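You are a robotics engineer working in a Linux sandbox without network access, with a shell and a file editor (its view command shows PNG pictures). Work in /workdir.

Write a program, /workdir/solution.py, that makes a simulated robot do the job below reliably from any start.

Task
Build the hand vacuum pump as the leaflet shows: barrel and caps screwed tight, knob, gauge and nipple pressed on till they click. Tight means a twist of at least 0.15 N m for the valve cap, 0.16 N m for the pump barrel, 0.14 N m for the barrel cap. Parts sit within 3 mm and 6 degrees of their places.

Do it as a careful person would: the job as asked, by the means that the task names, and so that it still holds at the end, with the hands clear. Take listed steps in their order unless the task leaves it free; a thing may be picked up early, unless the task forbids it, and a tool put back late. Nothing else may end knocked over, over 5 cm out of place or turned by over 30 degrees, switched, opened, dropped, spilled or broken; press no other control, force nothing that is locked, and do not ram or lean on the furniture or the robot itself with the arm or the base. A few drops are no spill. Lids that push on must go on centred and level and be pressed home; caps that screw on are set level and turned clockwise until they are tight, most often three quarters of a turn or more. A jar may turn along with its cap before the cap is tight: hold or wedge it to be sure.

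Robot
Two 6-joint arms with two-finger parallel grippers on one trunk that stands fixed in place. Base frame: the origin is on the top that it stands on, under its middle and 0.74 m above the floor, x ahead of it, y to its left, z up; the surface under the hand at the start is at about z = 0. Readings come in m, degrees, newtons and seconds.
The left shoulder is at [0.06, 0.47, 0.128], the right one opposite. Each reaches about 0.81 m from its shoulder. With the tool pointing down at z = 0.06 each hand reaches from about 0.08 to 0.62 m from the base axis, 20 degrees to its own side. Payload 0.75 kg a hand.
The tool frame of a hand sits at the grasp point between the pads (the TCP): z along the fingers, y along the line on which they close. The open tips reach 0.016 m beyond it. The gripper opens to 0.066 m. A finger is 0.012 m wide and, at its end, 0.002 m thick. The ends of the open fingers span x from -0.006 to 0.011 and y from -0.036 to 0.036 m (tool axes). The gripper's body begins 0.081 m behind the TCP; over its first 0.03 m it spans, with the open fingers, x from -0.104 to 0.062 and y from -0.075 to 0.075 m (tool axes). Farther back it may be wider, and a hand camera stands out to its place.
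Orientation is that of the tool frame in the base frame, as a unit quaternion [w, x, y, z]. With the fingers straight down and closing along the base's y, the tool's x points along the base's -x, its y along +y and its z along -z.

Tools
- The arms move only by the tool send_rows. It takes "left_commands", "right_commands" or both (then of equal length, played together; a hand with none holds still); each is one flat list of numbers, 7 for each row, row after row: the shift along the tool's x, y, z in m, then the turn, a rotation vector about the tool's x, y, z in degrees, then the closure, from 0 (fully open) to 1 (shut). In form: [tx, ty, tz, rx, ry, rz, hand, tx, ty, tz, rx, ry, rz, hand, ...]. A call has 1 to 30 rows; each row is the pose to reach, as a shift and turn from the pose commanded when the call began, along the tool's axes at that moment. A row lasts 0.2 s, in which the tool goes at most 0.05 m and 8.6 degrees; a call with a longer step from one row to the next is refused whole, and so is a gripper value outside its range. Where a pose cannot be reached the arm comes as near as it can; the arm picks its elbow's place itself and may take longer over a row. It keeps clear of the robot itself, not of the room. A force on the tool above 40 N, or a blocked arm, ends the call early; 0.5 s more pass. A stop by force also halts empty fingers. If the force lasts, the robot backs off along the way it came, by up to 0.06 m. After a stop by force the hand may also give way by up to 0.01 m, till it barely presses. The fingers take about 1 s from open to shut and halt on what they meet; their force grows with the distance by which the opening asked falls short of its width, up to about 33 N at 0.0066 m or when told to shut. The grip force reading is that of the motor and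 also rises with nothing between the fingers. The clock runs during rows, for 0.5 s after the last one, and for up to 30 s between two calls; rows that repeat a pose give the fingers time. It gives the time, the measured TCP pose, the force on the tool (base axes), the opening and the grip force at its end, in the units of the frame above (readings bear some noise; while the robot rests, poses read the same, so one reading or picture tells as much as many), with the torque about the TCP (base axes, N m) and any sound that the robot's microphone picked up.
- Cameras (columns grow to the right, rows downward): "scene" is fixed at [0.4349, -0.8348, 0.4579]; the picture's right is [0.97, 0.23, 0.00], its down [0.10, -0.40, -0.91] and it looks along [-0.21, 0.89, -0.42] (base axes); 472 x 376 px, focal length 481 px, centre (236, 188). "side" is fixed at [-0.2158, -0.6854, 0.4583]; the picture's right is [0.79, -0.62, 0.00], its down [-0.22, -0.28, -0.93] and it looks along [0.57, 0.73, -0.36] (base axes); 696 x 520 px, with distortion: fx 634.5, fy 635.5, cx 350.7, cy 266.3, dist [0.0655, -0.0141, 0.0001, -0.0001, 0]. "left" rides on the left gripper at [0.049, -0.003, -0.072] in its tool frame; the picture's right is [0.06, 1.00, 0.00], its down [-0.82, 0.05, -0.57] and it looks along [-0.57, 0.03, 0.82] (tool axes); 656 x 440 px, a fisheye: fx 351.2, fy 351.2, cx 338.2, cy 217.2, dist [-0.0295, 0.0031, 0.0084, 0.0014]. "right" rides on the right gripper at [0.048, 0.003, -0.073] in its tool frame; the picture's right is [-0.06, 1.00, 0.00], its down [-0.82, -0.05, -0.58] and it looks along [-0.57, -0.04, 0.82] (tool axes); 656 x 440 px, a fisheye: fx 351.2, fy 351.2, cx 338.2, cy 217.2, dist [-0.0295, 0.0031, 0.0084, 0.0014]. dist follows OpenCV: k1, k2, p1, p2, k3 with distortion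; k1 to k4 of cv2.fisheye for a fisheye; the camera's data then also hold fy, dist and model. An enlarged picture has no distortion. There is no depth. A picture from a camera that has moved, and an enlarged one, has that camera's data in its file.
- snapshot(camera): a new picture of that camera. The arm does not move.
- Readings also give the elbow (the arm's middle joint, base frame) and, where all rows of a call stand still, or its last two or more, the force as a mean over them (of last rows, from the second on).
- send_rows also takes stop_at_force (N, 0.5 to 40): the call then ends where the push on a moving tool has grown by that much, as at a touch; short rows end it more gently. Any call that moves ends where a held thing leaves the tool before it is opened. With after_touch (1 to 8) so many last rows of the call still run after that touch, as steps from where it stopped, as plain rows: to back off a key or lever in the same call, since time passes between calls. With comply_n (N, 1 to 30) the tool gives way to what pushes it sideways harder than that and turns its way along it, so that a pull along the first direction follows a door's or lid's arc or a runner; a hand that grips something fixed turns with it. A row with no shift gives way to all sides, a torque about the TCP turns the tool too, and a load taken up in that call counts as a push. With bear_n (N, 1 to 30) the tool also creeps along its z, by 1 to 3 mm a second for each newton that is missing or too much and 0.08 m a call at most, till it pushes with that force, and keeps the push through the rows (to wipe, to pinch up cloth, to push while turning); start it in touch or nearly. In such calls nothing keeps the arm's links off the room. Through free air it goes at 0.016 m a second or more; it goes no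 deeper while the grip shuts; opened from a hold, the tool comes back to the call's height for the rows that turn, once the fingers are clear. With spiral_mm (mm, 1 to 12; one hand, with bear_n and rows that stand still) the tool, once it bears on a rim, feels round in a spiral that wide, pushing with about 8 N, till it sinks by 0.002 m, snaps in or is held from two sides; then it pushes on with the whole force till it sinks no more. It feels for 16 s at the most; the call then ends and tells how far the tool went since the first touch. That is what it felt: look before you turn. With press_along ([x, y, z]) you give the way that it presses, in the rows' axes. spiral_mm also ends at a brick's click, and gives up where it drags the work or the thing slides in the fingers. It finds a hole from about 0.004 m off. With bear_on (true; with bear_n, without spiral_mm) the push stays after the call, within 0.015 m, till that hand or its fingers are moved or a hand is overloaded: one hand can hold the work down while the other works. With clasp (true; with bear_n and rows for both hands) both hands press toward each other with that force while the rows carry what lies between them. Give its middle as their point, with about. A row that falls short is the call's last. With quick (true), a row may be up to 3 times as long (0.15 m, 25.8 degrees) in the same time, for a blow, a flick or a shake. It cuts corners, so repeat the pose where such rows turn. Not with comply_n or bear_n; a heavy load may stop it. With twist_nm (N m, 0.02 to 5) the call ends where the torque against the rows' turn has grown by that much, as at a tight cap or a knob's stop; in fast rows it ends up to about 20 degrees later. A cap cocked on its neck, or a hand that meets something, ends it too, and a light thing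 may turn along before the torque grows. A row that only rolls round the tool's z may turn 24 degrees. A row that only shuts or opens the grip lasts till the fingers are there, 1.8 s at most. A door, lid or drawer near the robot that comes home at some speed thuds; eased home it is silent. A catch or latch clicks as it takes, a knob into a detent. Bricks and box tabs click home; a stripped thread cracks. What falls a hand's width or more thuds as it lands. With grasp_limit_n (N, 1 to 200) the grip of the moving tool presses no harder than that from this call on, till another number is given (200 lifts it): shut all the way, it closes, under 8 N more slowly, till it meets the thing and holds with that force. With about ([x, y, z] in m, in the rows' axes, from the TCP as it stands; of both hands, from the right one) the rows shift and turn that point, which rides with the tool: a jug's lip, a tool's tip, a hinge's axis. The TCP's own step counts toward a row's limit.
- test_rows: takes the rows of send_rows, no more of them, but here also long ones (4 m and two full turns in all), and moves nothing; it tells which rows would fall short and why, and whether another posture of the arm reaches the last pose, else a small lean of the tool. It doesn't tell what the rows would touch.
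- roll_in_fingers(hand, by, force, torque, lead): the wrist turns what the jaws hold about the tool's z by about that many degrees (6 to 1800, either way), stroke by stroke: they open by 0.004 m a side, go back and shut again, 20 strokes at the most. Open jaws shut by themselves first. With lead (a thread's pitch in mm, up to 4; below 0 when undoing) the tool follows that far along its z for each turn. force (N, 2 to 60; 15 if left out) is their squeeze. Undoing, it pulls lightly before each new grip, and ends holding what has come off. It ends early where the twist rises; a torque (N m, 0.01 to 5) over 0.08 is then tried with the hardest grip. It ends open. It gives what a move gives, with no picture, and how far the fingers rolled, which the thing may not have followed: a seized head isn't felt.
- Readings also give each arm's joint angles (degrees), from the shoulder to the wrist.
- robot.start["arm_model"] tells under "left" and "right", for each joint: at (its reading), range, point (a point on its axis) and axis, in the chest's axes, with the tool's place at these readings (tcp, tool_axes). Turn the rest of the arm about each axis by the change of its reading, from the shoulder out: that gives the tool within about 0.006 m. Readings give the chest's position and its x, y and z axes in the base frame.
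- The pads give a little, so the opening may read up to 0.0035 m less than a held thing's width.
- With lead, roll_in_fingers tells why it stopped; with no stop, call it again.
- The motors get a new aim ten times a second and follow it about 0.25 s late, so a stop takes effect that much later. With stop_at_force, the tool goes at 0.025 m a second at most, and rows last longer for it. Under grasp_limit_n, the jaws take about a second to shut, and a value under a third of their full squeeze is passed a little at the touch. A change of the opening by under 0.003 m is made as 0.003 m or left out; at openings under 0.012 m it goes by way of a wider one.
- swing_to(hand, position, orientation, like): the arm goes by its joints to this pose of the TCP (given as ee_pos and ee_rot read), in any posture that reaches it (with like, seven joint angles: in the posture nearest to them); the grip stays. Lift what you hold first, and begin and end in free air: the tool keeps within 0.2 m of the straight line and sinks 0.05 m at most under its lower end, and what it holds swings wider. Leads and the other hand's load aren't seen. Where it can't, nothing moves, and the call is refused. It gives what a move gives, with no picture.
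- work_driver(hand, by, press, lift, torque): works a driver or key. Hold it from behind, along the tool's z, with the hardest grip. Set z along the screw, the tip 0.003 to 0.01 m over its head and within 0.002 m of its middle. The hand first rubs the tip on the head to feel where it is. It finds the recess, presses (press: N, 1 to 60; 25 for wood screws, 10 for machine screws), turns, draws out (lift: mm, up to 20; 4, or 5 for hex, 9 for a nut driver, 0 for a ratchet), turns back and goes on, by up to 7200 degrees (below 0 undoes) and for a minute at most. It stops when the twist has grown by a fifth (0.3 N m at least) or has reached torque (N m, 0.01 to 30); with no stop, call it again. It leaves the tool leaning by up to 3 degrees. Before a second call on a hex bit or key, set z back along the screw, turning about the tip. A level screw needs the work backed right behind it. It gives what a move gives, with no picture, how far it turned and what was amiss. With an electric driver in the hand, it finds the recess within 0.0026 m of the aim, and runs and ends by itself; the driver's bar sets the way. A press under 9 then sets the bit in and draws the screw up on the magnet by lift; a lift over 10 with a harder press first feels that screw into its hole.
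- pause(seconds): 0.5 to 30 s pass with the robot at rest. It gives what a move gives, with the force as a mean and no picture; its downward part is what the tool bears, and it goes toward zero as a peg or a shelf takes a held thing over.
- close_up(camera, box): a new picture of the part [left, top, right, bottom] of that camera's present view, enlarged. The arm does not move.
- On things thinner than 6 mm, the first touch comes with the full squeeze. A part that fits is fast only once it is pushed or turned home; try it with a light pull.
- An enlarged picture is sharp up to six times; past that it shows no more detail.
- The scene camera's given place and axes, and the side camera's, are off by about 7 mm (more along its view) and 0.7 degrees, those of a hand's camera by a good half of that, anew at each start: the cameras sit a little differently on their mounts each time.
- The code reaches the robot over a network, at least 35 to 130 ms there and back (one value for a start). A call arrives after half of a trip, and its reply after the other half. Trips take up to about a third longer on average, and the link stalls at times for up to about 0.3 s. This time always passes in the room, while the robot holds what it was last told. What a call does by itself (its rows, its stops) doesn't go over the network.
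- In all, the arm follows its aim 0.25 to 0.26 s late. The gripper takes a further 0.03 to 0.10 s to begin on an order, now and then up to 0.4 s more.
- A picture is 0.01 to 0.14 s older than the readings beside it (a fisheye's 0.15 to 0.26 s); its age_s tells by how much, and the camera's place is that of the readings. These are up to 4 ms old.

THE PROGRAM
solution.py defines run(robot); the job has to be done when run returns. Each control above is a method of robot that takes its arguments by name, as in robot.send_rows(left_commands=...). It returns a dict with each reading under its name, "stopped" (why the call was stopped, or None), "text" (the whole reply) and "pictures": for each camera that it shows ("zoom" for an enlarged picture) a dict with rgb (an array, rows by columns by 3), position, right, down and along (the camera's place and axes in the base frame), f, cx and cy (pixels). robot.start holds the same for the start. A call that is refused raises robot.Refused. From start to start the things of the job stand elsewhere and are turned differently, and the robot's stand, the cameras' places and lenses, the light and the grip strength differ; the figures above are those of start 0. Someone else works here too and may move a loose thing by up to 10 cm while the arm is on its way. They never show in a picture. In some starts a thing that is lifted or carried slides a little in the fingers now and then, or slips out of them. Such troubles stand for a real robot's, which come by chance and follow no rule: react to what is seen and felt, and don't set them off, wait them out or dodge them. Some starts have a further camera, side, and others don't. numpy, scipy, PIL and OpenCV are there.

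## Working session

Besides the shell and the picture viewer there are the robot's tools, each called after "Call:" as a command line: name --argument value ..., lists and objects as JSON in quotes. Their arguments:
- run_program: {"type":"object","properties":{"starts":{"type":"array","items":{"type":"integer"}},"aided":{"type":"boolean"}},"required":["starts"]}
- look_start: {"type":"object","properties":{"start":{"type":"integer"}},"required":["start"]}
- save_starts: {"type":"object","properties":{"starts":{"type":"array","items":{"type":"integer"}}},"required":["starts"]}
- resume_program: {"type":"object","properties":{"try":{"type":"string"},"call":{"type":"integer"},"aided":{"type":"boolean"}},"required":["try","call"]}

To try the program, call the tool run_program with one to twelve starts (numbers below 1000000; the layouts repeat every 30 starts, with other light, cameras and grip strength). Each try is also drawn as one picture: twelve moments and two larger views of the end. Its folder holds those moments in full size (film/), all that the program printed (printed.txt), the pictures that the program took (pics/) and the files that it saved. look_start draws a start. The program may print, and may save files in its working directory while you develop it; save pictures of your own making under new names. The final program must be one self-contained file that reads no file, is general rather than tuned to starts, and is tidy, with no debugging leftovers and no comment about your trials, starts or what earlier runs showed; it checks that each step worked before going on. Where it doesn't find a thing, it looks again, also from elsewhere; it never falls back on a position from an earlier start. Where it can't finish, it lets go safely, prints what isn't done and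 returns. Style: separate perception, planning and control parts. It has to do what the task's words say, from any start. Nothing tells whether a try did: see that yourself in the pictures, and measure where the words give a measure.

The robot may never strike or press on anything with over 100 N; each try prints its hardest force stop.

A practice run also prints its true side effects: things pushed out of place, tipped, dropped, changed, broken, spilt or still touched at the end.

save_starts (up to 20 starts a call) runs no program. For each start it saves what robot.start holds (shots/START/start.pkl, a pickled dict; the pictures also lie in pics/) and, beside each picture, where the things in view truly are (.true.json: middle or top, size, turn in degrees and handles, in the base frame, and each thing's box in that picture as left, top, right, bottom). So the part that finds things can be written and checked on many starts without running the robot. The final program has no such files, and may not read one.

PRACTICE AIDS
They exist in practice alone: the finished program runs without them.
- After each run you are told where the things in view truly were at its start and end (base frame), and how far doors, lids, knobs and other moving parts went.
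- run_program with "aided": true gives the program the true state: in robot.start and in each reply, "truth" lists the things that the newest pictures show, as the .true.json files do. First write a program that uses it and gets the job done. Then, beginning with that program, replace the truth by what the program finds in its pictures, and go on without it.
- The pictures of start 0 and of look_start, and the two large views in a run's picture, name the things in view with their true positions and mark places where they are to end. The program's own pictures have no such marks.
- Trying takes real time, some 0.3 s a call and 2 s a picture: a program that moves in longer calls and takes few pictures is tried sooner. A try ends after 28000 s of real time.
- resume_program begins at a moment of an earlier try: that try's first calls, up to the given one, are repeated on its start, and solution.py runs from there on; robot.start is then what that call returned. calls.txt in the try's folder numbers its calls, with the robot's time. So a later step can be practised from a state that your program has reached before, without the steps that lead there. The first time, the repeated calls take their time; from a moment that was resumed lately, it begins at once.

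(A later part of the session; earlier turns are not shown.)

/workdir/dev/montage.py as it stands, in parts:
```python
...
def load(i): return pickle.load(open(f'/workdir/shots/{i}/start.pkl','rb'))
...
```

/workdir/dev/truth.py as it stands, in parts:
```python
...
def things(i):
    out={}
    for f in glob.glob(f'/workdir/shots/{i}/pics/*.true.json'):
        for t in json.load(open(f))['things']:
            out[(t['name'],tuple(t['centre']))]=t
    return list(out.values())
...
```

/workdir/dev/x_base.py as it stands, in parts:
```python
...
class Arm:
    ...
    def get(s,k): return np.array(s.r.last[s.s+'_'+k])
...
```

```bash
cd /workdir; cat dev/vis0.py; cat dev/b4.py; cat dev/truth.py
```

```text
import numpy as np, cv2, json, pickle, glob
from scipy.spatial.transform import Rotation as Rot
def rv(v): return Rot.from_rotvec(v).as_matrix()
def lg(R): return Rot.from_matrix(R).as_rotvec()
def pose(R=np.eye(3),p=(0,0,0)):
    T=np.eye(4); T[:3,:3]=R; T[:3,3]=p; return T
inv=np.linalg.inv
def ap(T,P): return P@T[:3,:3].T+T[:3,3]
def orth(R):
    U,_,V=np.linalg.svd(R); return U@V
def unit(v): return v/np.maximum(np.linalg.norm(v,axis=-1,keepdims=True),1e-12)
class View:
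    def __init__(s,pic):
        s.rgb=pic['rgb'].astype(np.float32); s.h,s.w=s.rgb.shape[:2]; s.lin=(s.rgb/255)**GAM*255
        s.T=pose(orth(np.array([pic['right'],pic['down'],pic['along']]).T),pic['position'])
        s.f=np.array([pic['f'],pic.get('fy',pic['f'])]); s.c=np.array([pic['cx'],pic['cy']])-0.5*HALF
        s.k=np.array(pic['dist']) if pic.get('model')=='fisheye' else None
    def project(s,P):
        if s.k is None: return P[...,:2]/np.maximum(P[...,2:],1e-4)*s.f+s.c
        r=np.maximum(np.hypot(P[...,0],P[...,1]),1e-9); t=np.minimum(np.arctan2(r,P[...,2]),1.4); t2=t*t
        d=t*(1+t2*(s.k[0]+t2*(s.k[1]+t2*(s.k[2]+t2*s.k[3]))))
        return P[...,:2]*(d/r)[...,None]*s.f+s.c
    def rays(s,uv):
        m=(np.asarray(uv,float)-s.c)/s.f
        if s.k is None: return unit(np.concatenate([m,np.ones_like(m[...,:1])],-1))
        d=np.maximum(np.linalg.norm(m,axis=-1),1e-9); t=d.copy()
        for _ in range(8):
            t2=t*t; t=d/(1+t2*(s.k[0]+t2*(s.k[1]+t2*(s.k[2]+t2*s.k[3]))))
        return np.concatenate([m*(np.sin(t)/d)[...,None],np.cos(t)[...,None]],-1)
    def sample(s,uv,img=None):
        img=s.rgb if img is None else img
        sh=uv.shape[:-1]; m=uv.reshape(-1,sh[-1],2).astype(np.float32)
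        o=cv2.remap(img,m,None,cv2.INTER_LINEAR,borderMode=cv2.BORDER_REPLICATE)
        return o.reshape(*sh,*img.shape[2:])
    def inside(s,uv,m=2): return (uv[...,0]>m)&(uv[...,1]>m)&(uv[...,0]<s.w-1-m)&(uv[...,1]<s.h-1-m)
HALF=1; GAM=2.2
def load_run(d):
    L=pickle.load(open(d+'/log.pkl','rb')); out=[]; files={c:sorted(glob.glob(f'{d}/pics/*_{c}.png')) for c in('left','right','scene','side','zoom')}
    for i,(n,k,r,tag) in enumerate(L):
        for c,p in r['pictures'].items():
            f=files[c].pop(0)
            im=cv2.imread(f)
            if im is None: continue
            out.append(dict(i=i,cam=c,tag=tag,pic=dict(p,rgb=im[:,:,::-1].copy()),reply=r,args=k))
    return L,out
def ortho(v,Tco,xr,yr,z,res):
    X,Y=np.meshgrid(np.arange(xr[0],xr[1],res),np.arange(yr[1],yr[0],-res))
    uv=v.project(ap(Tco,np.stack([X,Y,X*0+z],-1)))
    return v.sample(uv)*v.inside(uv,0)[...,None]

cv2.setLogLevel(0)
def edges(P,Tn,O,tag):
    return dict(P=P,T=Tn,O=O,tag=np.full(len(P),tag,dtype=object))
def join(es):
    es=[e for e in es if len(e['P'])]
    if not es: return dict(P=np.zeros((0,3)),T=np.zeros((0,3)),O=np.zeros((0,3)),tag=np.zeros(0,object))
    return {k:np.concatenate([e[k] for e in es]) for k in es[0]}
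def pick(e,m): return {k:v[m] for k,v in e.items()}
def circle(r,z,tag,step=0.0015,c=(0,0),sign=1):
    a=np.linspace(0,2*np.pi,max(16,int(2*np.pi*r/step)),endpoint=False); u=np.stack([np.cos(a),np.sin(a),0*a],1)
    return edges(u*r+[c[0],c[1],z],np.cross([0,0,1],u),u*sign,tag)
def line(a,b,out,tag,step=0.0015):
    a,b=np.array(a,float),np.array(b,float); n=max(1,int(np.linalg.norm(b-a)/step)); f=(np.arange(n)+.5)[:,None]/n
    return edges(a+f*(b-a),np.tile(unit(b-a),(n,1)),np.tile(out,(n,1)).astype(float),tag)
class Lathe:
    """profile: (r, z, material of the band above), bottom to top"""
    def __init__(s,profile,marks=(),at=(0,0,0)):
        s.r=np.array([p[0] for p in profile])/1000; s.z=np.array([p[1] for p in profile])/1000; s.mat=[p[2] for p in profile]
        s.marks=marks; s.at=np.array(at,float)
    def hides(s,P,eye,margin=-0.0002):
        P=P-s.at; D=eye-s.at-P
        k=np.diff(s.z)>1e-6; z0,z1=s.z[:-1][k]-margin,s.z[1:][k]+margin
        b=(np.diff(s.r)[k]/np.diff(s.z)[k]); a=s.r[:-1][k]+margin-b*s.z[:-1][k]
        dz=np.where(abs(D[:,2:])<1e-9,1e-9,D[:,2:]); ta,tb=(z0-P[:,2:])/dz,(z1-P[:,2:])/dz
        t0,t1=np.clip(np.minimum(ta,tb),0,1),np.clip(np.maximum(ta,tb),0,1)
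        r0=a+b*P[:,2:]; dr=b*dz
        A=(D[:,:2]**2).sum(1)[:,None]-dr**2; B=(P[:,:2]*D[:,:2]).sum(1)[:,None]-r0*dr; C=(P[:,:2]**2).sum(1)[:,None]-r0**2
        tm=np.clip(-B/np.where(abs(A)<1e-12,1e-12,A),t0,t1)
        f=np.min([A*t*t+2*B*t+C for t in(t0,t1,tm)],0)
        return ((f<0)&(t1>t0)).any(1)
    def outline(s,eye,step=0.001):
        e=eye-s.at; out=[]; rho=np.hypot(*e[:2]); az=np.arctan2(e[1],e[0])
        N=np.vstack([[0,-1],unit(np.stack([np.diff(s.z),-np.diff(s.r)],1)),[0,1]])
        for i,(r,z) in enumerate(zip(s.r,s.z)):
            c=circle(r,z,None,step); u=c['O']; d=e-c['P']; dr=(d*u).sum(1)
            f0,f1=N[i,0]*dr+N[i,1]*d[:,2]>0,N[i+1,0]*dr+N[i+1,1]*d[:,2]>0
            n=N[i]+N[i+1]; c['O']=u*n[0]+[0,0,n[1]]
            c['tag'][:]=np.where(f1,s.mat[i],s.mat[max(i-1,0)])
            if N[i,0]*N[i+1,1]-N[i,1]*N[i+1,0]>0: out.append(pick(c,f0!=f1))
            if i+1<len(s.r) and N[i+1,0]>1e-3:
                nr,nz=N[i+1]; q=(r-nz*(e[2]-z)/nr)/max(rho,1e-9)
                if abs(q)<1:
                    for sg in(1,-1):
                        a=az+sg*np.arccos(q); u=np.array([np.cos(a),np.sin(a),0])
                        out.append(line(u*r+[0,0,z],u*s.r[i+1]+[0,0,s.z[i+1]],u*nr+[0,0,nz],s.mat[i],step))
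        for r,z,tag in s.marks: out.append(circle(abs(r)/1000,z/1000,tag,step,sign=np.sign(r)))
        o=join(out); o['P']=o['P']+s.at
        return pick(o,~s.hides(o['P'],eye))
G0=dict(H=18.,fil=3.,px=69.,py=24.,ring=21.,pr=11.5,ph=12.,pi=8.,cy=24.,cr=16.5,ch=16.,ci=12.5,sx=40.,sy=-36.,hex=9.8,hexh=6.,sr=4.,sh=18.,cham=1.,low=2.,W=59.,pc=1.2,ic=1.)
class Foot:
    def __init__(s,g):
        s.g=g; H=g['H']; c=g['cham']
        boss=lambda r,h,ri,x,y,t:Lathe([(r,0,'b'+t),(r,h-c,'b'+t),(r-c,h,'b'+t)],[(-ri,h-g['ic'],'bore'+t)],np.array([x,y,H])/1000)
        s.solids=[boss(g['pr'],g['ph'],g['pi'],sx*g['px'],g['py'],'p') for sx in(-1,1)]+[boss(g['cr'],g['ch'],g['ci'],0,g['cy'],'c')]
        s.solids+=[Lathe([(g['sr'],g['hexh'],'pin'),(g['sr'],g['sh']-g['pc'],'pin'),(g['sr']-g['pc'],g['sh'],'pin')],[],np.array([sx*g['sx'],g['sy'],H])/1000) for sx in(-1,1)]
    def outline(s,eye):
        g={k:v/1000 for k,v in s.g.items()}; H=g['H']; f=g['fil']; out=[]
        for u,hw,hl in(([1,0,0],.098,.059),([-1,0,0],.098,.059),([0,1,0],g['W'],.098),([0,-1,0],g['W'],.098)):
            u=np.array(u,float); t=np.cross([0,0,1],u); top=eye@u<hw
            z=H-f if top else f+g['low']; d=np.array([eye@u-(hw-f),eye[2]-z]); a=np.arctan2(d[1],d[0])-np.arccos(f/np.hypot(*d))
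            n=u*np.cos(a)+[0,0,np.sin(a)]; m=u*(hw-f)+[0,0,z]+n*f
            out.append(line(m-t*(hl-.006),m+t*(hl-.006),n,'green' if top else 'greenlow',0.002))
        out+=[circle(g['ring'],H,'red',c=(-g['px'],g['py'])),circle(g['ring'],H,'blue',c=(g['px'],g['py']))]
        for sx in(-1,1):
            c=np.array([sx*g['sx'],g['sy'],H+g['hexh']])
            for k in range(6):
                a=np.radians(60*k); n=np.array([np.cos(a),np.sin(a),0]); t=np.cross([0,0,1],n); m=c+n*g['hex']*.866
                if (eye-m)@n>0: m=m-[0,0,g['hexh']]
                out.append(line(m-t*g['hex']*.4,m+t*g['hex']*.4,n,'hex'))
        out+=[b.outline(eye) for b in s.solids]
        o=join(out)
        return pick(o,~np.any([b.hides(o['P'],eye) for b in s.solids],0))
def normals(v,T,e):
    P=ap(T,e['P']); uv=v.project(P); R=T[:3,:3]
    t=unit(v.project(P+1e-4*e['T']@R.T)-uv); n=np.stack([t[:,1],-t[:,0]],1)
    n*=np.sign(((v.project(P+1e-4*e['O']@R.T)-uv)*n).sum(1)+1e-12)[:,None]
    g=np.stack([((v.project(P+1e-5*R[:,k])-uv)*n).sum(1)/1e-5 for k in range(3)],1)
    return uv,n,np.hstack([g,np.cross(e['P'],g)]),P[:,2]>0.01
def ramp(x,a,b): return np.clip((x-a)/(b-a),0,1)
def material(tag,c):
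    r,g,b=np.moveaxis(c,-1,0); s=r+g+b+24
    if tag.startswith('green'): return ramp((g-r)/s,-0.03,0.0)*ramp((g-b)/s,-0.04,0)
    if tag=='red': return ramp((r-2*g+b)/s,0.08,0.16)*ramp((r-b)/s,0.05,0.1)
    if tag=='blue': return ramp((b-g)/s,0.02,0.06)*ramp((b-r)/s,0.02,0.06)
    if tag in('bp','bc','pin','hex'): return ramp((g-b)/s,0.12,0.2)*ramp((r-g)/s,-0.03,0.02)
    return None
def measure(v,uv,n,tag,L):
    s=np.arange(-L-3,L+3.01,0.5); t=np.stack([-n[:,1],n[:,0]],1)
    pts=uv[:,None]+s[None,:,None]*n[:,None]
    c=sum(v.sample(pts+k*t[:,None]) for k in(-1,0,1))/3
    ci,co=c[:,2:-10],c[:,10:-2]; cl=sum(v.sample(pts+k*t[:,None],v.lin) for k in(-1,0,1))/3; gl=np.linalg.norm(cl[:,8:-4]-cl[:,4:-8],axis=2)
    g=np.linalg.norm(c[:,8:-4]-c[:,4:-8],axis=2); s=s[6:-6]
    w=g/(g+8+0.1*(ci+co).mean(2))
    for k in set(tag):
        m=tag==k; a=material(k,ci[m])
        if a is not None: w[m]*=a*(1-0.9*material(k,co[m]))
    g=gl; pk=(g[:,1:-1]>=g[:,:-2])&(g[:,1:-1]>g[:,2:])
    off=s[1:-1]+0.25*(g[:,:-2]-g[:,2:])/np.minimum(g[:,:-2]-2*g[:,1:-1]+g[:,2:],-1e-6)
    w=w[:,1:-1]*pk*(co[:,1:-1].max(2)>SKIPDARK)
    return np.where(pk,off,0),w**2
SKIPDARK=0
def fit(v,body,T0,sig,Ls=(24,12,6,3,2),block=None):
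    T=T0.copy(); I0=np.diag(1/np.array(sig)**2) if np.ndim(sig)==1 else sig
    for L in Ls:
        e=body.outline(inv(T)[:3,3]); uv,n,J,ok=normals(v,T,e); ok&=v.inside(uv,4)
        if block is not None: ok&=~block(ap(T,e['P']),uv)
        e,uv,n,J=pick(e,ok),uv[ok],n[ok],J[ok]
        if len(uv)<5: return T,None
        off,w=measure(v,uv,n,e['tag'],L)
        D=inv(T0)@T; x0=np.r_[D[:3,3],lg(D[:3,:3])]; x=np.zeros(6)
        for sg in np.geomspace(L/2,L/4,5):
            k=w*np.exp(-.5*((off-(J@x)[:,None])/sg)**2); tot=k.sum(1); d=(k*off).sum(1)/(tot+1e-9); a=tot/(tot+0.05)
            W=a/(2*sg)**2; Hs=J.T@(J*W[:,None])+I0; x=np.linalg.solve(Hs,J.T@(W*d)-I0@x0)
        T=T@pose(rv(x[3:]),x[:3])
    return T,dict(e=e,uv=uv,n=n,J=J,res=d-J@x,d=d,a=a,H=Hs,pix=uv+n*d[:,None])
def draw(v,infos,scale=2):
    im=cv2.resize(np.clip(v.rgb,0,255).astype(np.uint8)[:,:,::-1],None,fx=scale,fy=scale,interpolation=cv2.INTER_CUBIC).copy()
    for info in infos:
        if info is None: continue
        for p,a in zip(info['uv'],info['a']):
            cv2.circle(im,tuple(np.round((p+.5)*scale-.5).astype(int).tolist()),1,(0,255,0) if a>.5 else (255,0,255),-1)
    return im
import sys; sys.path.insert(0,'dev')
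from vis0 import *
from scipy.spatial import cKDTree
V=load_run('runs/008_start10')[1]
Z=[x for x in V if x['cam']=='zoom']
POS=dict(spring=(0.27,-0.182),piston=(0.446,-0.182),barrel=(0.446,-0.278),bcap=(0.358,-0.278),knob=(0.358,-0.182),gauge=(0.27,-0.278),filter=(0.267,0.214),inlet=(0.355,0.213),outlet=(0.443,0.212),cap=(0.356,0.309),nipple=(0.444,0.308))
def LL(pr,marks=()): return Lathe([(r,z,'any') for r,z in pr],[(r,z,'any') for r,z in marks])
M=dict(
 inlet=(dict(r=7.4,h=25.6,rb=6.2,zb=1.5,rt=5.9,zt=23.8,o1=12,o2=14),lambda g:LL([(g['rb'],0),(g['r'],g['zb']),(g['r'],g['zt']),(g['rt'],g['h'])],[(g['r']+.2,g['o1']),(g['r']+.2,g['o2'])]),'h',[24,29,25,30,27]),
 cap=(dict(r=15.8,h=29.4,r2=15.2,z2=23.5,zt=27,rt=12.5),lambda g:LL([(g['r'],0),(g['r'],g['z2']),(g['r2'],g['z2']+.1),(g['r2'],g['zt']),(g['rt'],g['h'])]),'h',[26,31]),
 nipple=(dict(r=11,z1=17.5,z2=21.5,rs=3.5,rb=4.3,rt=3.3,h=35),lambda g:LL([(g['r'],0),(g['r'],g['z1']),(g['rs'],g['z2']),(g['rb'],g['z2']+1.5),(g['rb'],g['h']-4),(g['rt'],g['h'])]),'h',[27,32]),
 knob=(dict(rs=11.8,z1=13.5,r=19.8,z2=17.5,z3=27,rt=13.5,h=34.3),lambda g:LL([(g['rs']-.6,0),(g['rs'],.6),(g['rs'],g['z1']),(g['r'],g['z2']),(g['r'],g['z3']),(g['rt'],g['h'])]),'h',[12,21]),
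 gauge=(dict(rs=11,z1=15,r=20,z2=16.3,z3=27.8,rt=18.3,h=29.2),lambda g:LL([(g['rs']-.6,0),(g['rs'],.6),(g['rs'],g['z1']),(g['r']-1.3,g['z1']),(g['r'],g['z2']),(g['r'],g['z3']),(g['rt'],g['h'])],[(g['rt'],g['h'])]),'r',[16,22]),
 piston=(dict(r=16.3,z1=14,rr=5.8,z2=60,rt=4.4,h=73.3,o1=5,o2=8.5),lambda g:LL([(g['r']-1,0),(g['r'],1),(g['r'],g['z1']),(g['rr'],g['z1']),(g['rr'],g['z2']),(g['rt'],g['z2']),(g['rt'],g['h']-1.2),(g['rt']-1,g['h'])],[(g['r']+.1,g['o1']),(g['r']+.1,g['o2']),(g['rr'],g['z1'])]),'h',[11,18]),
 barrel=(dict(rc=23.3,z1=18,r=20.6,h=90.2,ri=16.8),lambda g:LL([(g['rc'],0),(g['rc'],g['z1']),(g['r'],g['z1']),(g['r'],g['h']-.8),(g['r']-.8,g['h'])],[(g['ri'],g['h']-.8),(g['r'],g['z1'])]),'h',[14,19]),
 bcap=(dict(r=25.8,z1=13,r2=25.3,h=19.8,ri=6.5),lambda g:LL([(g['r'],0),(g['r'],g['z1']),(g['r2'],g['z1']+.1),(g['r2'],g['h']-1),(g['r2']-1,g['h'])],[(g['ri'],g['h']-1.2)]),'r',[15,20]),
 filter=(dict(r=11.8,rb=10,zb=1.5,zt=22,rt=8,h=25.6),lambda g:LL([(g['rb'],0),(g['r'],g['zb']),(g['r'],g['zt']),(g['rt'],g['h'])],[(g['rt'],g['h'])]),'r',[23,28]),
)
def coarse(v,body,T,R=120):
    e=body.outline(inv(T)[:3,3]); uv,n,J,ok=normals(v,T,e); k=max(1,len(uv)//150); uv,n=uv[::k],n[::k]
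    b=cv2.GaussianBlur(v.rgb,(0,0),4); gx,gy=cv2.Sobel(b,-1,1,0)/8,cv2.Sobel(b,-1,0,1)/8
    s=np.arange(-R,R+1,4); S=np.stack(np.meshgrid(s,s),-1).reshape(-1,1,2); p=uv+S
    g=np.linalg.norm(v.sample(p,gx)*n[:,:1]+v.sample(p,gy)*n[:,1:],axis=2); o=np.linalg.norm(v.sample(p,gy)*n[:,:1]-v.sample(p,gx)*n[:,1:],axis=2)
    sc=(np.maximum(g-o,0)/(g+o+1)*v.inside(p)).mean(1); d=S[sc.argmax(),0]
    c=T[:3,3]; r=v.rays(v.project(c)+d); T=T.copy(); T[:3,3]=r*np.linalg.norm(c); return T
def refine(out,g,names,make,Ls,sig):
    S=np.zeros((len(names),len(names))); b=np.zeros(len(names)); new=[]; tot=[]
    for v,T in out:
        T,info=fit(v,make(g),T,sig,Ls); new.append((v,T))
        eye=inv(T)[:3,3]; D=[]
        for k in names:
            e2=make(dict(g,**{k:g[k]+0.02})).outline(eye); i=cKDTree(e2['P']).query(info['e']['P'])[1]
            ok=np.linalg.norm(e2['P'][i]-info['e']['P'],axis=1)<0.0008
            D.append(np.clip(((v.project(ap(T,e2['P'][i]))-info['uv'])*info['n']).sum(1)/0.02*ok,-40,40))
        D=np.array(D).T; J=info['J']; w=info['a']; r=info['res']
        Q=np.linalg.solve(J.T@(J*w[:,None])+np.diag(1/np.array(sig)**2),J.T@(D*w[:,None])); Dp=D-J@Q
        S+=Dp.T@(Dp*w[:,None]); b+=Dp.T@(w*r); tot.append([w.mean(),np.sqrt(np.average(r**2,weights=w))])
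    d=np.linalg.solve(S+np.eye(len(b))*100,b)
    return new,dict(g,**{k:round(float(g[k]+dd),2) for k,dd in zip(names,d)}),np.round(tot,2).tolist()
if __name__=='__main__':
  ims=[]
  for n,(g,make,anchor,idx) in M.items():
    out=[]
    for i in idx:
        v=View(Z[i]['pic']); T=inv(v.T)@pose(p=(*POS['outlet' if i in(25,30) else n],0.004)); out.append((v,coarse(v,make(g),T,220)))
    sig=[.01]*3+[.02]*3
    out=[(v,fit(v,make(g),T,sig,(32,20,12))[0]) for v,T in out]
    for Ls in[(16,12),(12,8),(8,6),(6,4),(4,4),(4,3)]:
        out,g,tot=refine(out,g,[k for k in g if k!=anchor],make,Ls,sig)
    print(n,g,tot)
    for v,T in out[:2]:
        info=fit(v,make(g),T,sig,(3,))[1]; im=cv2.resize(v.rgb.astype(np.uint8)[:,:,::-1],(300,300),interpolation=cv2.INTER_AREA)
        for p,a in zip(info['uv'],info['a']): cv2.circle(im,tuple((p*300/656).astype(int).tolist()),1,(0,255,0) if a>.5 else (255,0,255),-1)
        ims.append(im[::-1,::-1])
  cv2.imwrite('dev/img/a.png',np.vstack([np.hstack(ims[k*6:k*6+6]) for k in range(3)]))
import json,glob,numpy as np
def things(i):
    out={}
    for f in glob.glob(f'/workdir/shots/{i}/pics/*.true.json'):
        for t in json.load(open(f))['things']:
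            out[(t['name'],tuple(t['centre']))]=t
    return list(out.values())
if __name__=='__main__':
    import collections
    D=collections.defaultdict(list)
    for i in range(30):
        T=things(i)
        for t in T: D[t['name']].append(t['centre']+[t.get('yaw',0),t.get('tilt',0)]+t.get('size',[0,0,0]))
        print(i,[(t['name'][-8:],t['centre'][:2],t.get('yaw')) for t in sorted(T,key=lambda t:t['name']) if t['name'] in('pump foot','valve cap','hand pump leaflet')])
    for k,v in D.items():
        v=np.array(v); print(k,len(v),v.min(0),v.max(0))
```

View /workdir/start0/pics/000_scene.png

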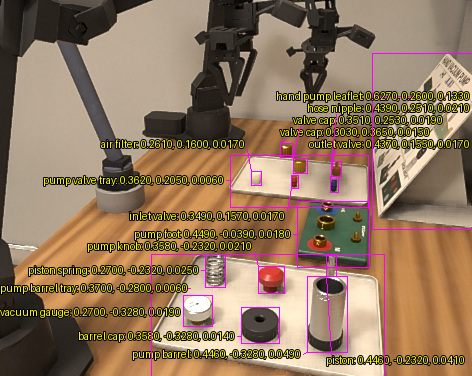

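```bash
cd /workdir; ls shots/0 shots/0/pics runs; cat shots/0/pics/*_right.true.json | head -c 2500; echo; cat shots/0/pics/*_right.json; cat dev/x8.py | head -60; cat dev/c2.py; python3 - <<'E'
import pickle
s=pickle.load(open('shots/0/start.pkl','rb'))
print(s.keys()); print(s['arm_model']); print(s['text'][:1500])
E
```

```text
runs:
003_start0
004_start0
004_start10
005_start10
006_start10
007_start10
008_start10
009_start10
010_start10
011_start10
012_start10
013_start10
014_start10
015_start10
016_start10
017_start10
018_start10
019_start10
020_start10

shots/0:
pics
start.pkl

shots/0/pics:
000_left.json
000_left.png
000_left.true.json
000_right.json
000_right.png
000_right.true.json
000_scene.json
000_scene.png
000_scene.true.json
000_side.json
000_side.png
000_side.true.json
{"time_s": 0.0, "things": [{"name": "pump foot", "centre": [0.449, -0.039, 0.018], "size": [0.196, 0.118, 0.036], "yaw": 88.0, "tilt": 0, "foot_top_z": [0.0, 0.036], "box": [307, 146, 469, 236]}, {"name": "air filter", "centre": [0.261, 0.16, 0.017], "size": [0.024, 0.024, 0.026], "yaw": -91.0, "tilt": 0, "foot_top_z": [0.004, 0.03], "box": [564, 31, 598, 64]}, {"name": "inlet valve", "centre": [0.349, 0.157, 0.017], "size": [0.015, 0.015, 0.026], "yaw": -91.0, "tilt": 0, "foot_top_z": [0.004, 0.03], "box": [555, 110, 577, 133]}, {"name": "outlet valve", "centre": [0.437, 0.155, 0.017], "size": [0.015, 0.015, 0.026], "yaw": -91.0, "tilt": 0, "foot_top_z": [0.004, 0.03]}, {"name": "piston spring", "centre": [0.27, -0.232, 0.025], "size": [0.031, 0.031, 0.042], "yaw": -90.0, "tilt": 0, "foot_top_z": [0.004, 0.046], "box": [169, 37, 218, 80]}, {"name": "piston", "centre": [0.446, -0.232, 0.041], "size": [0.033, 0.033, 0.073], "yaw": -90.0, "tilt": 0, "foot_top_z": [0.004, 0.077], "box": [214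, 185, 247, 239]}, {"name": "valve cap", "centre": [0.303, 0.365, 0.015], "size": [0.032, 0.032, 0.029], "yaw": 157.0, "tilt": 0, "foot_top_z": [0.0, 0.029], "box": [662, 85, 695, 123]}, {"name": "valve cap", "centre": [0.351, 0.253, 0.019], "size": [0.032, 0.032, 0.029], "yaw": -91.0, "tilt": 0, "foot_top_z": [0.004, 0.033], "box": [605, 111, 639, 148]}, {"name": "pump barrel", "centre": [0.446, -0.328, 0.049], "size": [0.047, 0.047, 0.09], "yaw": -90.0, "tilt": 0, "foot_top_z": [0.004, 0.094]}, {"name": "barrel cap", "centre": [0.358, -0.328, 0.014], "size": [0.052, 0.052, 0.02], "yaw": -90.0, "tilt": 0, "foot_top_z": [0.004, 0.024], "box": [119, 117, 168, 168]}, {"name": "pump knob", "centre": [0.358, -0.232, 0.021], "size": [0.04, 0.04, 0.034], "yaw": -90.0, "tilt": 0, "foot_top_z": [0.004, 0.038], "box": [190, 117, 232, 159]}, {"name": "vacuum gauge", "centre": [0.27, -0.328, 0.019], "size": [0.04, 0.04, 0.029], "yaw": -90.0, "tilt": 0, "foot_top_z": [0.004, 0.033], "box": [95, 52, 140, 100]}, {"name": "hose nipple", "centre": [0.439, 0.251, 0.021], "size": [0.022, 0.022, 0.035], "yaw": -91.0, "tilt": 0, "foot_top_z": [0.004, 0.039], "box": [591, 176, 610, 194]}, {"name": "pump valve tray", "centre": [0.362, 0.205, 0.006], "size": [0.22, 0.3, 0.011], "yaw": -91.0, "tilt": 0, "foot_top_z": [0.0, 0.011], "box": [478, -30, 697, 202]}, {"name": "hand pump leaflet", "centre": [0.627, 0.26, 0.133], "size": [0.42, 0.193, 0.265], "yaw": -90.0, "tilt": 0, "foot_top_z": [0.0, 0
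{"position": [0.2232, -0.0949, 0.3505], "right": [0.0517, 0.9985, -0.0184], "down": [0.8232, -0.0322, 0.5668], "along": [0.5654, -0.0445, -0.8236], "f": 351.2, "cx": 338.2, "cy": 217.2, "fy": 351.2, "dist": [-0.0295, 0.0031, 0.0084, 0.0014], "model": "fisheye", "age_s": 0.193}def bear(a,n,rows=10,**k):
    d=a.cmd[:3,:3].T@[0,0,-1]
    a.rows([a.cmd]*rows,learn=0,bear_n=n,press_along=[float(x) for x in d],**k); a.state('bear %s'%n)
def main(r):
    r.start.setdefault('arm_model',MODEL)
    a=Arm(r,'right',DQ['right']); l=Arm(r,'left',DQ['left'])
    CB=np.array([.346,.014]); Fo=pose(rv([0,0,np.radians(-6.3)]),[0.344,-0.005,0]); f=lambda x,y:(Fo@[x/1000,y/1000,0,1])[:2]; NP,GP=f(-38.85,-36.92),f(38.85,-36.92)
    name='pump knob'
    a.grip(1); T=bring(a,CB+[.003,.004],.175+.017,55,20)
    push(a,T,(.004,))
    for n in(12,18,24,30): bear(a,n); r.note(truth(r,name,'right'),truth(r,'piston','scene'))
    a.cmd=a.read(); a.glide(up(a.true(),.02)); a.go(at([.3,-.15,.2],45,25))
    name='vacuum gauge'
    pickup(a,(.273,-.282),.004+.028,35,.041,pitch=35); r.note(truth(r,name,'right'))
    T=bring(a,GP,.038+.028,100,35,via=at([GP[0],GP[1]-.04,.12],100,35))
    push(a,T,(.004,.008,.012,.016,.02)); r.note(truth(r,name,'right'))
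    for n in(8,14,20,28): bear(a,n); r.note(truth(r,name,'right'))
    a.cmd=a.read(); a.grip(0); a.glide(up(a.true(),.01)); a.go(at([GP[0],GP[1]-.08,.12],100,35)); r.note(truth(r,name,'right')); a.go(at([.3,-.2,.2],45,25))
import sys; sys.path.insert(0,'dev')
from vis0 import *; from kin import Kin,J6
from scipy.optimize import least_squares
np.set_printoptions(precision=2,suppress=True,linewidth=200,floatmode='fixed',sign=' ')
D=pickle.load(open('dev/kin_data.pkl','rb'))
def grav(K,q):
    p,R,J,A,P=K.fk(q)
    # point masses: elbow, wrist, gripper
    pts=[(P[2],1.0,2),(P[4],0.6,3),(p-R[:,2]*0.11,0.8,6)]
    t=np.zeros(6)
    for c,m,n in pts:
        for i in range(n): t[i]+=np.cross(c-P[i],[0,0,-9.81*m])@A[i]
    return t
for s in D:
  dd=[d for d in D[s] if d['n']>100]
  K=dd[0]['K']
  for d in dd: d['qq']=K.ik(d['tool'][:3,3],d['tool'][:3,:3],d['q']); d['g']=grav(K,d['qq'])
  for mode in('off','off+sag','off+sag+gain'):
    def res(x,show=False):
        out=[]
        for d in dd:
            q=d['qq']+x[:6]
            if 'sag' in mode: q=q+d['g']*x[12:18]
            if 'gain' in mode: q=q+(d['qq']-dd[0]['qq'])*x[24:30]
            p,R=K.fk(q)[:2]; C=pose(R,p)@inv(d['tool'])@d['read']@pose(rv(x[9:12]),x[6:9])
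            W=pose(rv([0,0,x[20]]),[x[18],x[19],0]); Tt=W@d['true']
            f=np.array([0.344,-0.006,0.02]); E=C@inv(Tt)
            out.append(np.r_[(ap(E,f)-f)/0.0004,lg(E[:3,:3])/np.radians(.2)])
        if show: return np.array(out)*[.4,.4,.4,.2,.2,.2]
        return np.r_[np.ravel(out),x[:6]/.04,x[6:9]/.004,x[9:12]/.007,x[12:18]/.01,x[18:20]/.0005,x[20]/.008,x[21:24],x[24:]/.02]
    r=least_squares(res,np.zeros(30),loss='soft_l1',x_scale=.01); x=r.x; R=res(x,True)
    print(s,mode,len(dd),'rms',np.sqrt((R**2).mean(0)),'\n  dq',np.degrees(x[:6]),'mount',x[6:9]*1e3,np.degrees(x[9:12]),'sag',np.degrees(x[12:18]),'W',x[18:20]*1e3,np.degrees(x[20]),'gain',x[24:]*100)
  print('g range',np.min([d['g'] for d in dd],0),np.max([d['g'] for d in dd],0))
dict_keys(['stopped', 'text', 'time_s', 'left_ee_pos', 'left_ee_rot', 'left_force', 'left_torque', 'left_gripper_width', 'left_grasp_force', 'left_joint angles', 'left_elbow', 'right_ee_pos', 'right_ee_rot', 'right_force', 'right_torque', 'right_gripper_width', 'right_grasp_force', 'right_joint angles', 'right_elbow', 'chest position', 'chest axes', 'pictures', 'arm_model'])
{'left': {'at': [42.01, 12.89, 0.0, 75.57, 0.06, 92.77, 41.61], 'range': [[-175.0, 175.0], [-104.0, 70.0], [0.0, 0.0], [2.0, 178.0], [-175.0, 175.0], [-105.0, 126.0], [-175.0, 175.0]], 'point': [[0.06, 0.47, -0.048], [0.06, 0.47, 0.0], [0.06, 0.47, 0.0], [0.1529, 0.3863, 0.2792], [0.3014, 0.2525, 0.2846], [0.3757, 0.1856, 0.2872], [0.3739, 0.1871, 0.1825]], 'axis': [[0.0, 0.0, -1.0], [0.6693, 0.743, 0.0], [0.0, 0.0, 0.0], [0.6693, 0.743, 0.0], [-0.7427, 0.669, -0.0268], [0.6693, 0.743, -0.0011], [0.0168, -0.0136, 0.9998]], 'slides': [False, False, False, False, False, False, False], 'tcp': [0.3724, 0.1884, 0.0875], 'tool_axes': [[-0.9999, 0.0061, 0.0161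], [0.0063, 0.9999, 0.0135], [-0.016, 0.0136, -0.9998]]}, 'right': {'at': [60.4, 16.14, 0.0, 58.93, 0.1, 106.18, 60.01], 'range': [[-175.0, 175.0], [-104.0, 70.0], [0.0, 0.0], [2.0, 178.0], [-175.0, 175.0], [-105.0, 126.0], [-175.0, 175.0]], 'point': [[0.06, -0.47, -0.048], [0.06, -0.47, 0.0], [0.06, -0.47, 0.0], [0.1294, -0.3478, 0.2717], [0.2249, -0.1797, 0.3232], [0.2726, -0.0957, 0.349], [0.2713, -0.0976, 0.2443]], 'axis': [[0.0, 0.0, 1.0], [-0.8695, 0.4939, 0.0], [0.0, 0.0, 0.0], [-0.8695, 0.4939, 0.0], [0.4772, 0.8402, 0.2577], [-0.8698, 0.4935, 0.0017], [-0.0123, -0.0181, -0.9998]], 'slides': [False, False, False, False, False, False, False], 'tcp': [0.2702, -0.0993, 0.1493], 'tool_axes': [[-0.9999, -0.0064, 0.0116], [-0.0066, 0.9998, -0.018], [-0.0115, -0.0181, -0.9998]]}}
time_s: 0.0
left_ee_pos: [0.3724, 0.1883, 0.2154]
left_ee_rot: [-0.008, 0.003, 1.0, 0.007]
left_force: [0.9, -0.5, -0.9]
left_torque: [-0.01, 0.01, 0.02]
left_gripper_width: 0.066
left_grasp_force: 0.0
left_joint angles: [42.0, 12.9, 0.0, 75.6, 0.1, 92.8, 41.6]
left_elbow: [0.153, 0.3859, 0.407]
right_ee_pos: [0.2704, -0.0994, 0.2772]
right_ee_rot: [-0.006, -0.004, 1.0, -0.009]
right_force: [0.3, 0.3, 0.7]
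right_torque: [0.04, 0.05, 0.02]
right_gripper_width: 0.066
right_grasp_force: 0.0
right_joint angles: [60.4, 16.1, 0.0, 58.9, 0.1, 106.2, 60.0]
right_elbow: [0.129, -0.348, 0.4001]
chest position: [0.0, 0.0001, 0.128]
chest axes: [[1.0, 0.0, 0.0], [0.0, 1.0, 0.0], [0.0, 0.0, 1.0]]
```

```bash
cd /workdir; python3 - <<'E'
import cv2,numpy as np
ims=[cv2.resize(cv2.imread(f'shots/{i}/pics/000_{c}.png'),(328,220),interpolation=cv2.INTER_AREA) for i in range(0,30,3) for c in('left','right')]
cv2.imwrite('dev/img/a.png',np.vstack([np.hstack(ims[k*4:k*4+4]) for k in range(5)]))
E
cat > dev/r2.py <<'E'
import sys; sys.path.insert(0,'dev')
from truth import *
# leaflet clearance of a 0.128 m sweep around the ports, the centre boss and the spigots
for i in range(30):
    T={t['name']:t for t in things(i)}; f=T['pump foot']; L=T.get('hand pump leaflet')
    a=np.radians(f['yaw']); R=np.array([[np.cos(a),-np.sin(a)],[np.sin(a),np.cos(a)]])
    base=L['centre'][0]-L['size'][1]/2; y0,y1=L['centre'][1]-.21,L['centre'][1]+.21
    out=[]
    for p in[(-.068,.023),(.068,.023),(-.039,-.037),(.039,-.037)]:
        w=R@p+f['centre'][:2]; dx=max(0,base+.125*.193/.265-w[0]); dy=max(0,y0-w[1],w[1]-y1); out.append(round(np.hypot(dx,dy),3))
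    print(i,'base %.3f y %.2f..%.2f'%(base,y0,y1),L['yaw'],'trayfar %.3f'%(T['pump valve tray']['centre'][0]+.15),out)
E
python3 dev/r2.py; cat dev/r1.py | head -30
```

```text
0 base 0.530 y 0.05..0.47 -90.0 trayfar 0.512 [np.float64(0.252), np.float64(0.194), np.float64(0.188), np.float64(0.144)]
1 base 0.530 y 0.00..0.42 -90.0 trayfar 0.520 [np.float64(0.338), np.float64(0.233), np.float64(0.351), np.float64(0.298)]
2 base 0.530 y -0.05..0.37 -90.0 trayfar 0.520 [np.float64(0.316), np.float64(0.222), np.float64(0.26), np.float64(0.195)]
import sys; sys.path.insert(0,'dev')
from truth import *
import pickle
S={'L':np.array([.06,.47]),'R':np.array([.06,-.47])}
for i in range(30):
    T=things(i); f=[t for t in T if t['name']=='pump foot'][0]; a=np.radians(f['yaw']); R=np.array([[np.cos(a),-np.sin(a)],[np.sin(a),np.cos(a)]]); c=np.array(f['centre'][:2])
    st=pickle.load(open(f'shots/{i}/start.pkl','rb')); sh={k:np.array(st['arm_model'][n]['point'][1])+st['chest position'] for k,n in(('L','left'),('R','right'))}
    F=dict(IN=(-68,23),OUT=(68,23),C=(0,19),N=(-39,-37),G=(39,-37))
    print('%2d'%i,c,'%4d'%f['yaw'],' '.join(f"{k} {np.linalg.norm(c+R@np.array(p)/1000-sh['L'][:2])*1000:.0f}/{np.linalg.norm(c+R@np.array(p)/1000-sh['R'][:2])*1000:.0f}" for k,p in F.items()),sh['L'].round(3))Traceback (most recent call last):
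  File "/workdir/dev/r2.py", line 7, in <module>
    base=L['centre'][0]-L['size'][1]/2; y0,y1=L['centre'][1]-.21,L['centre'][1]+.21
         ~^^^^^^^^^^
TypeError: 'NoneType' object is not subscriptable
```

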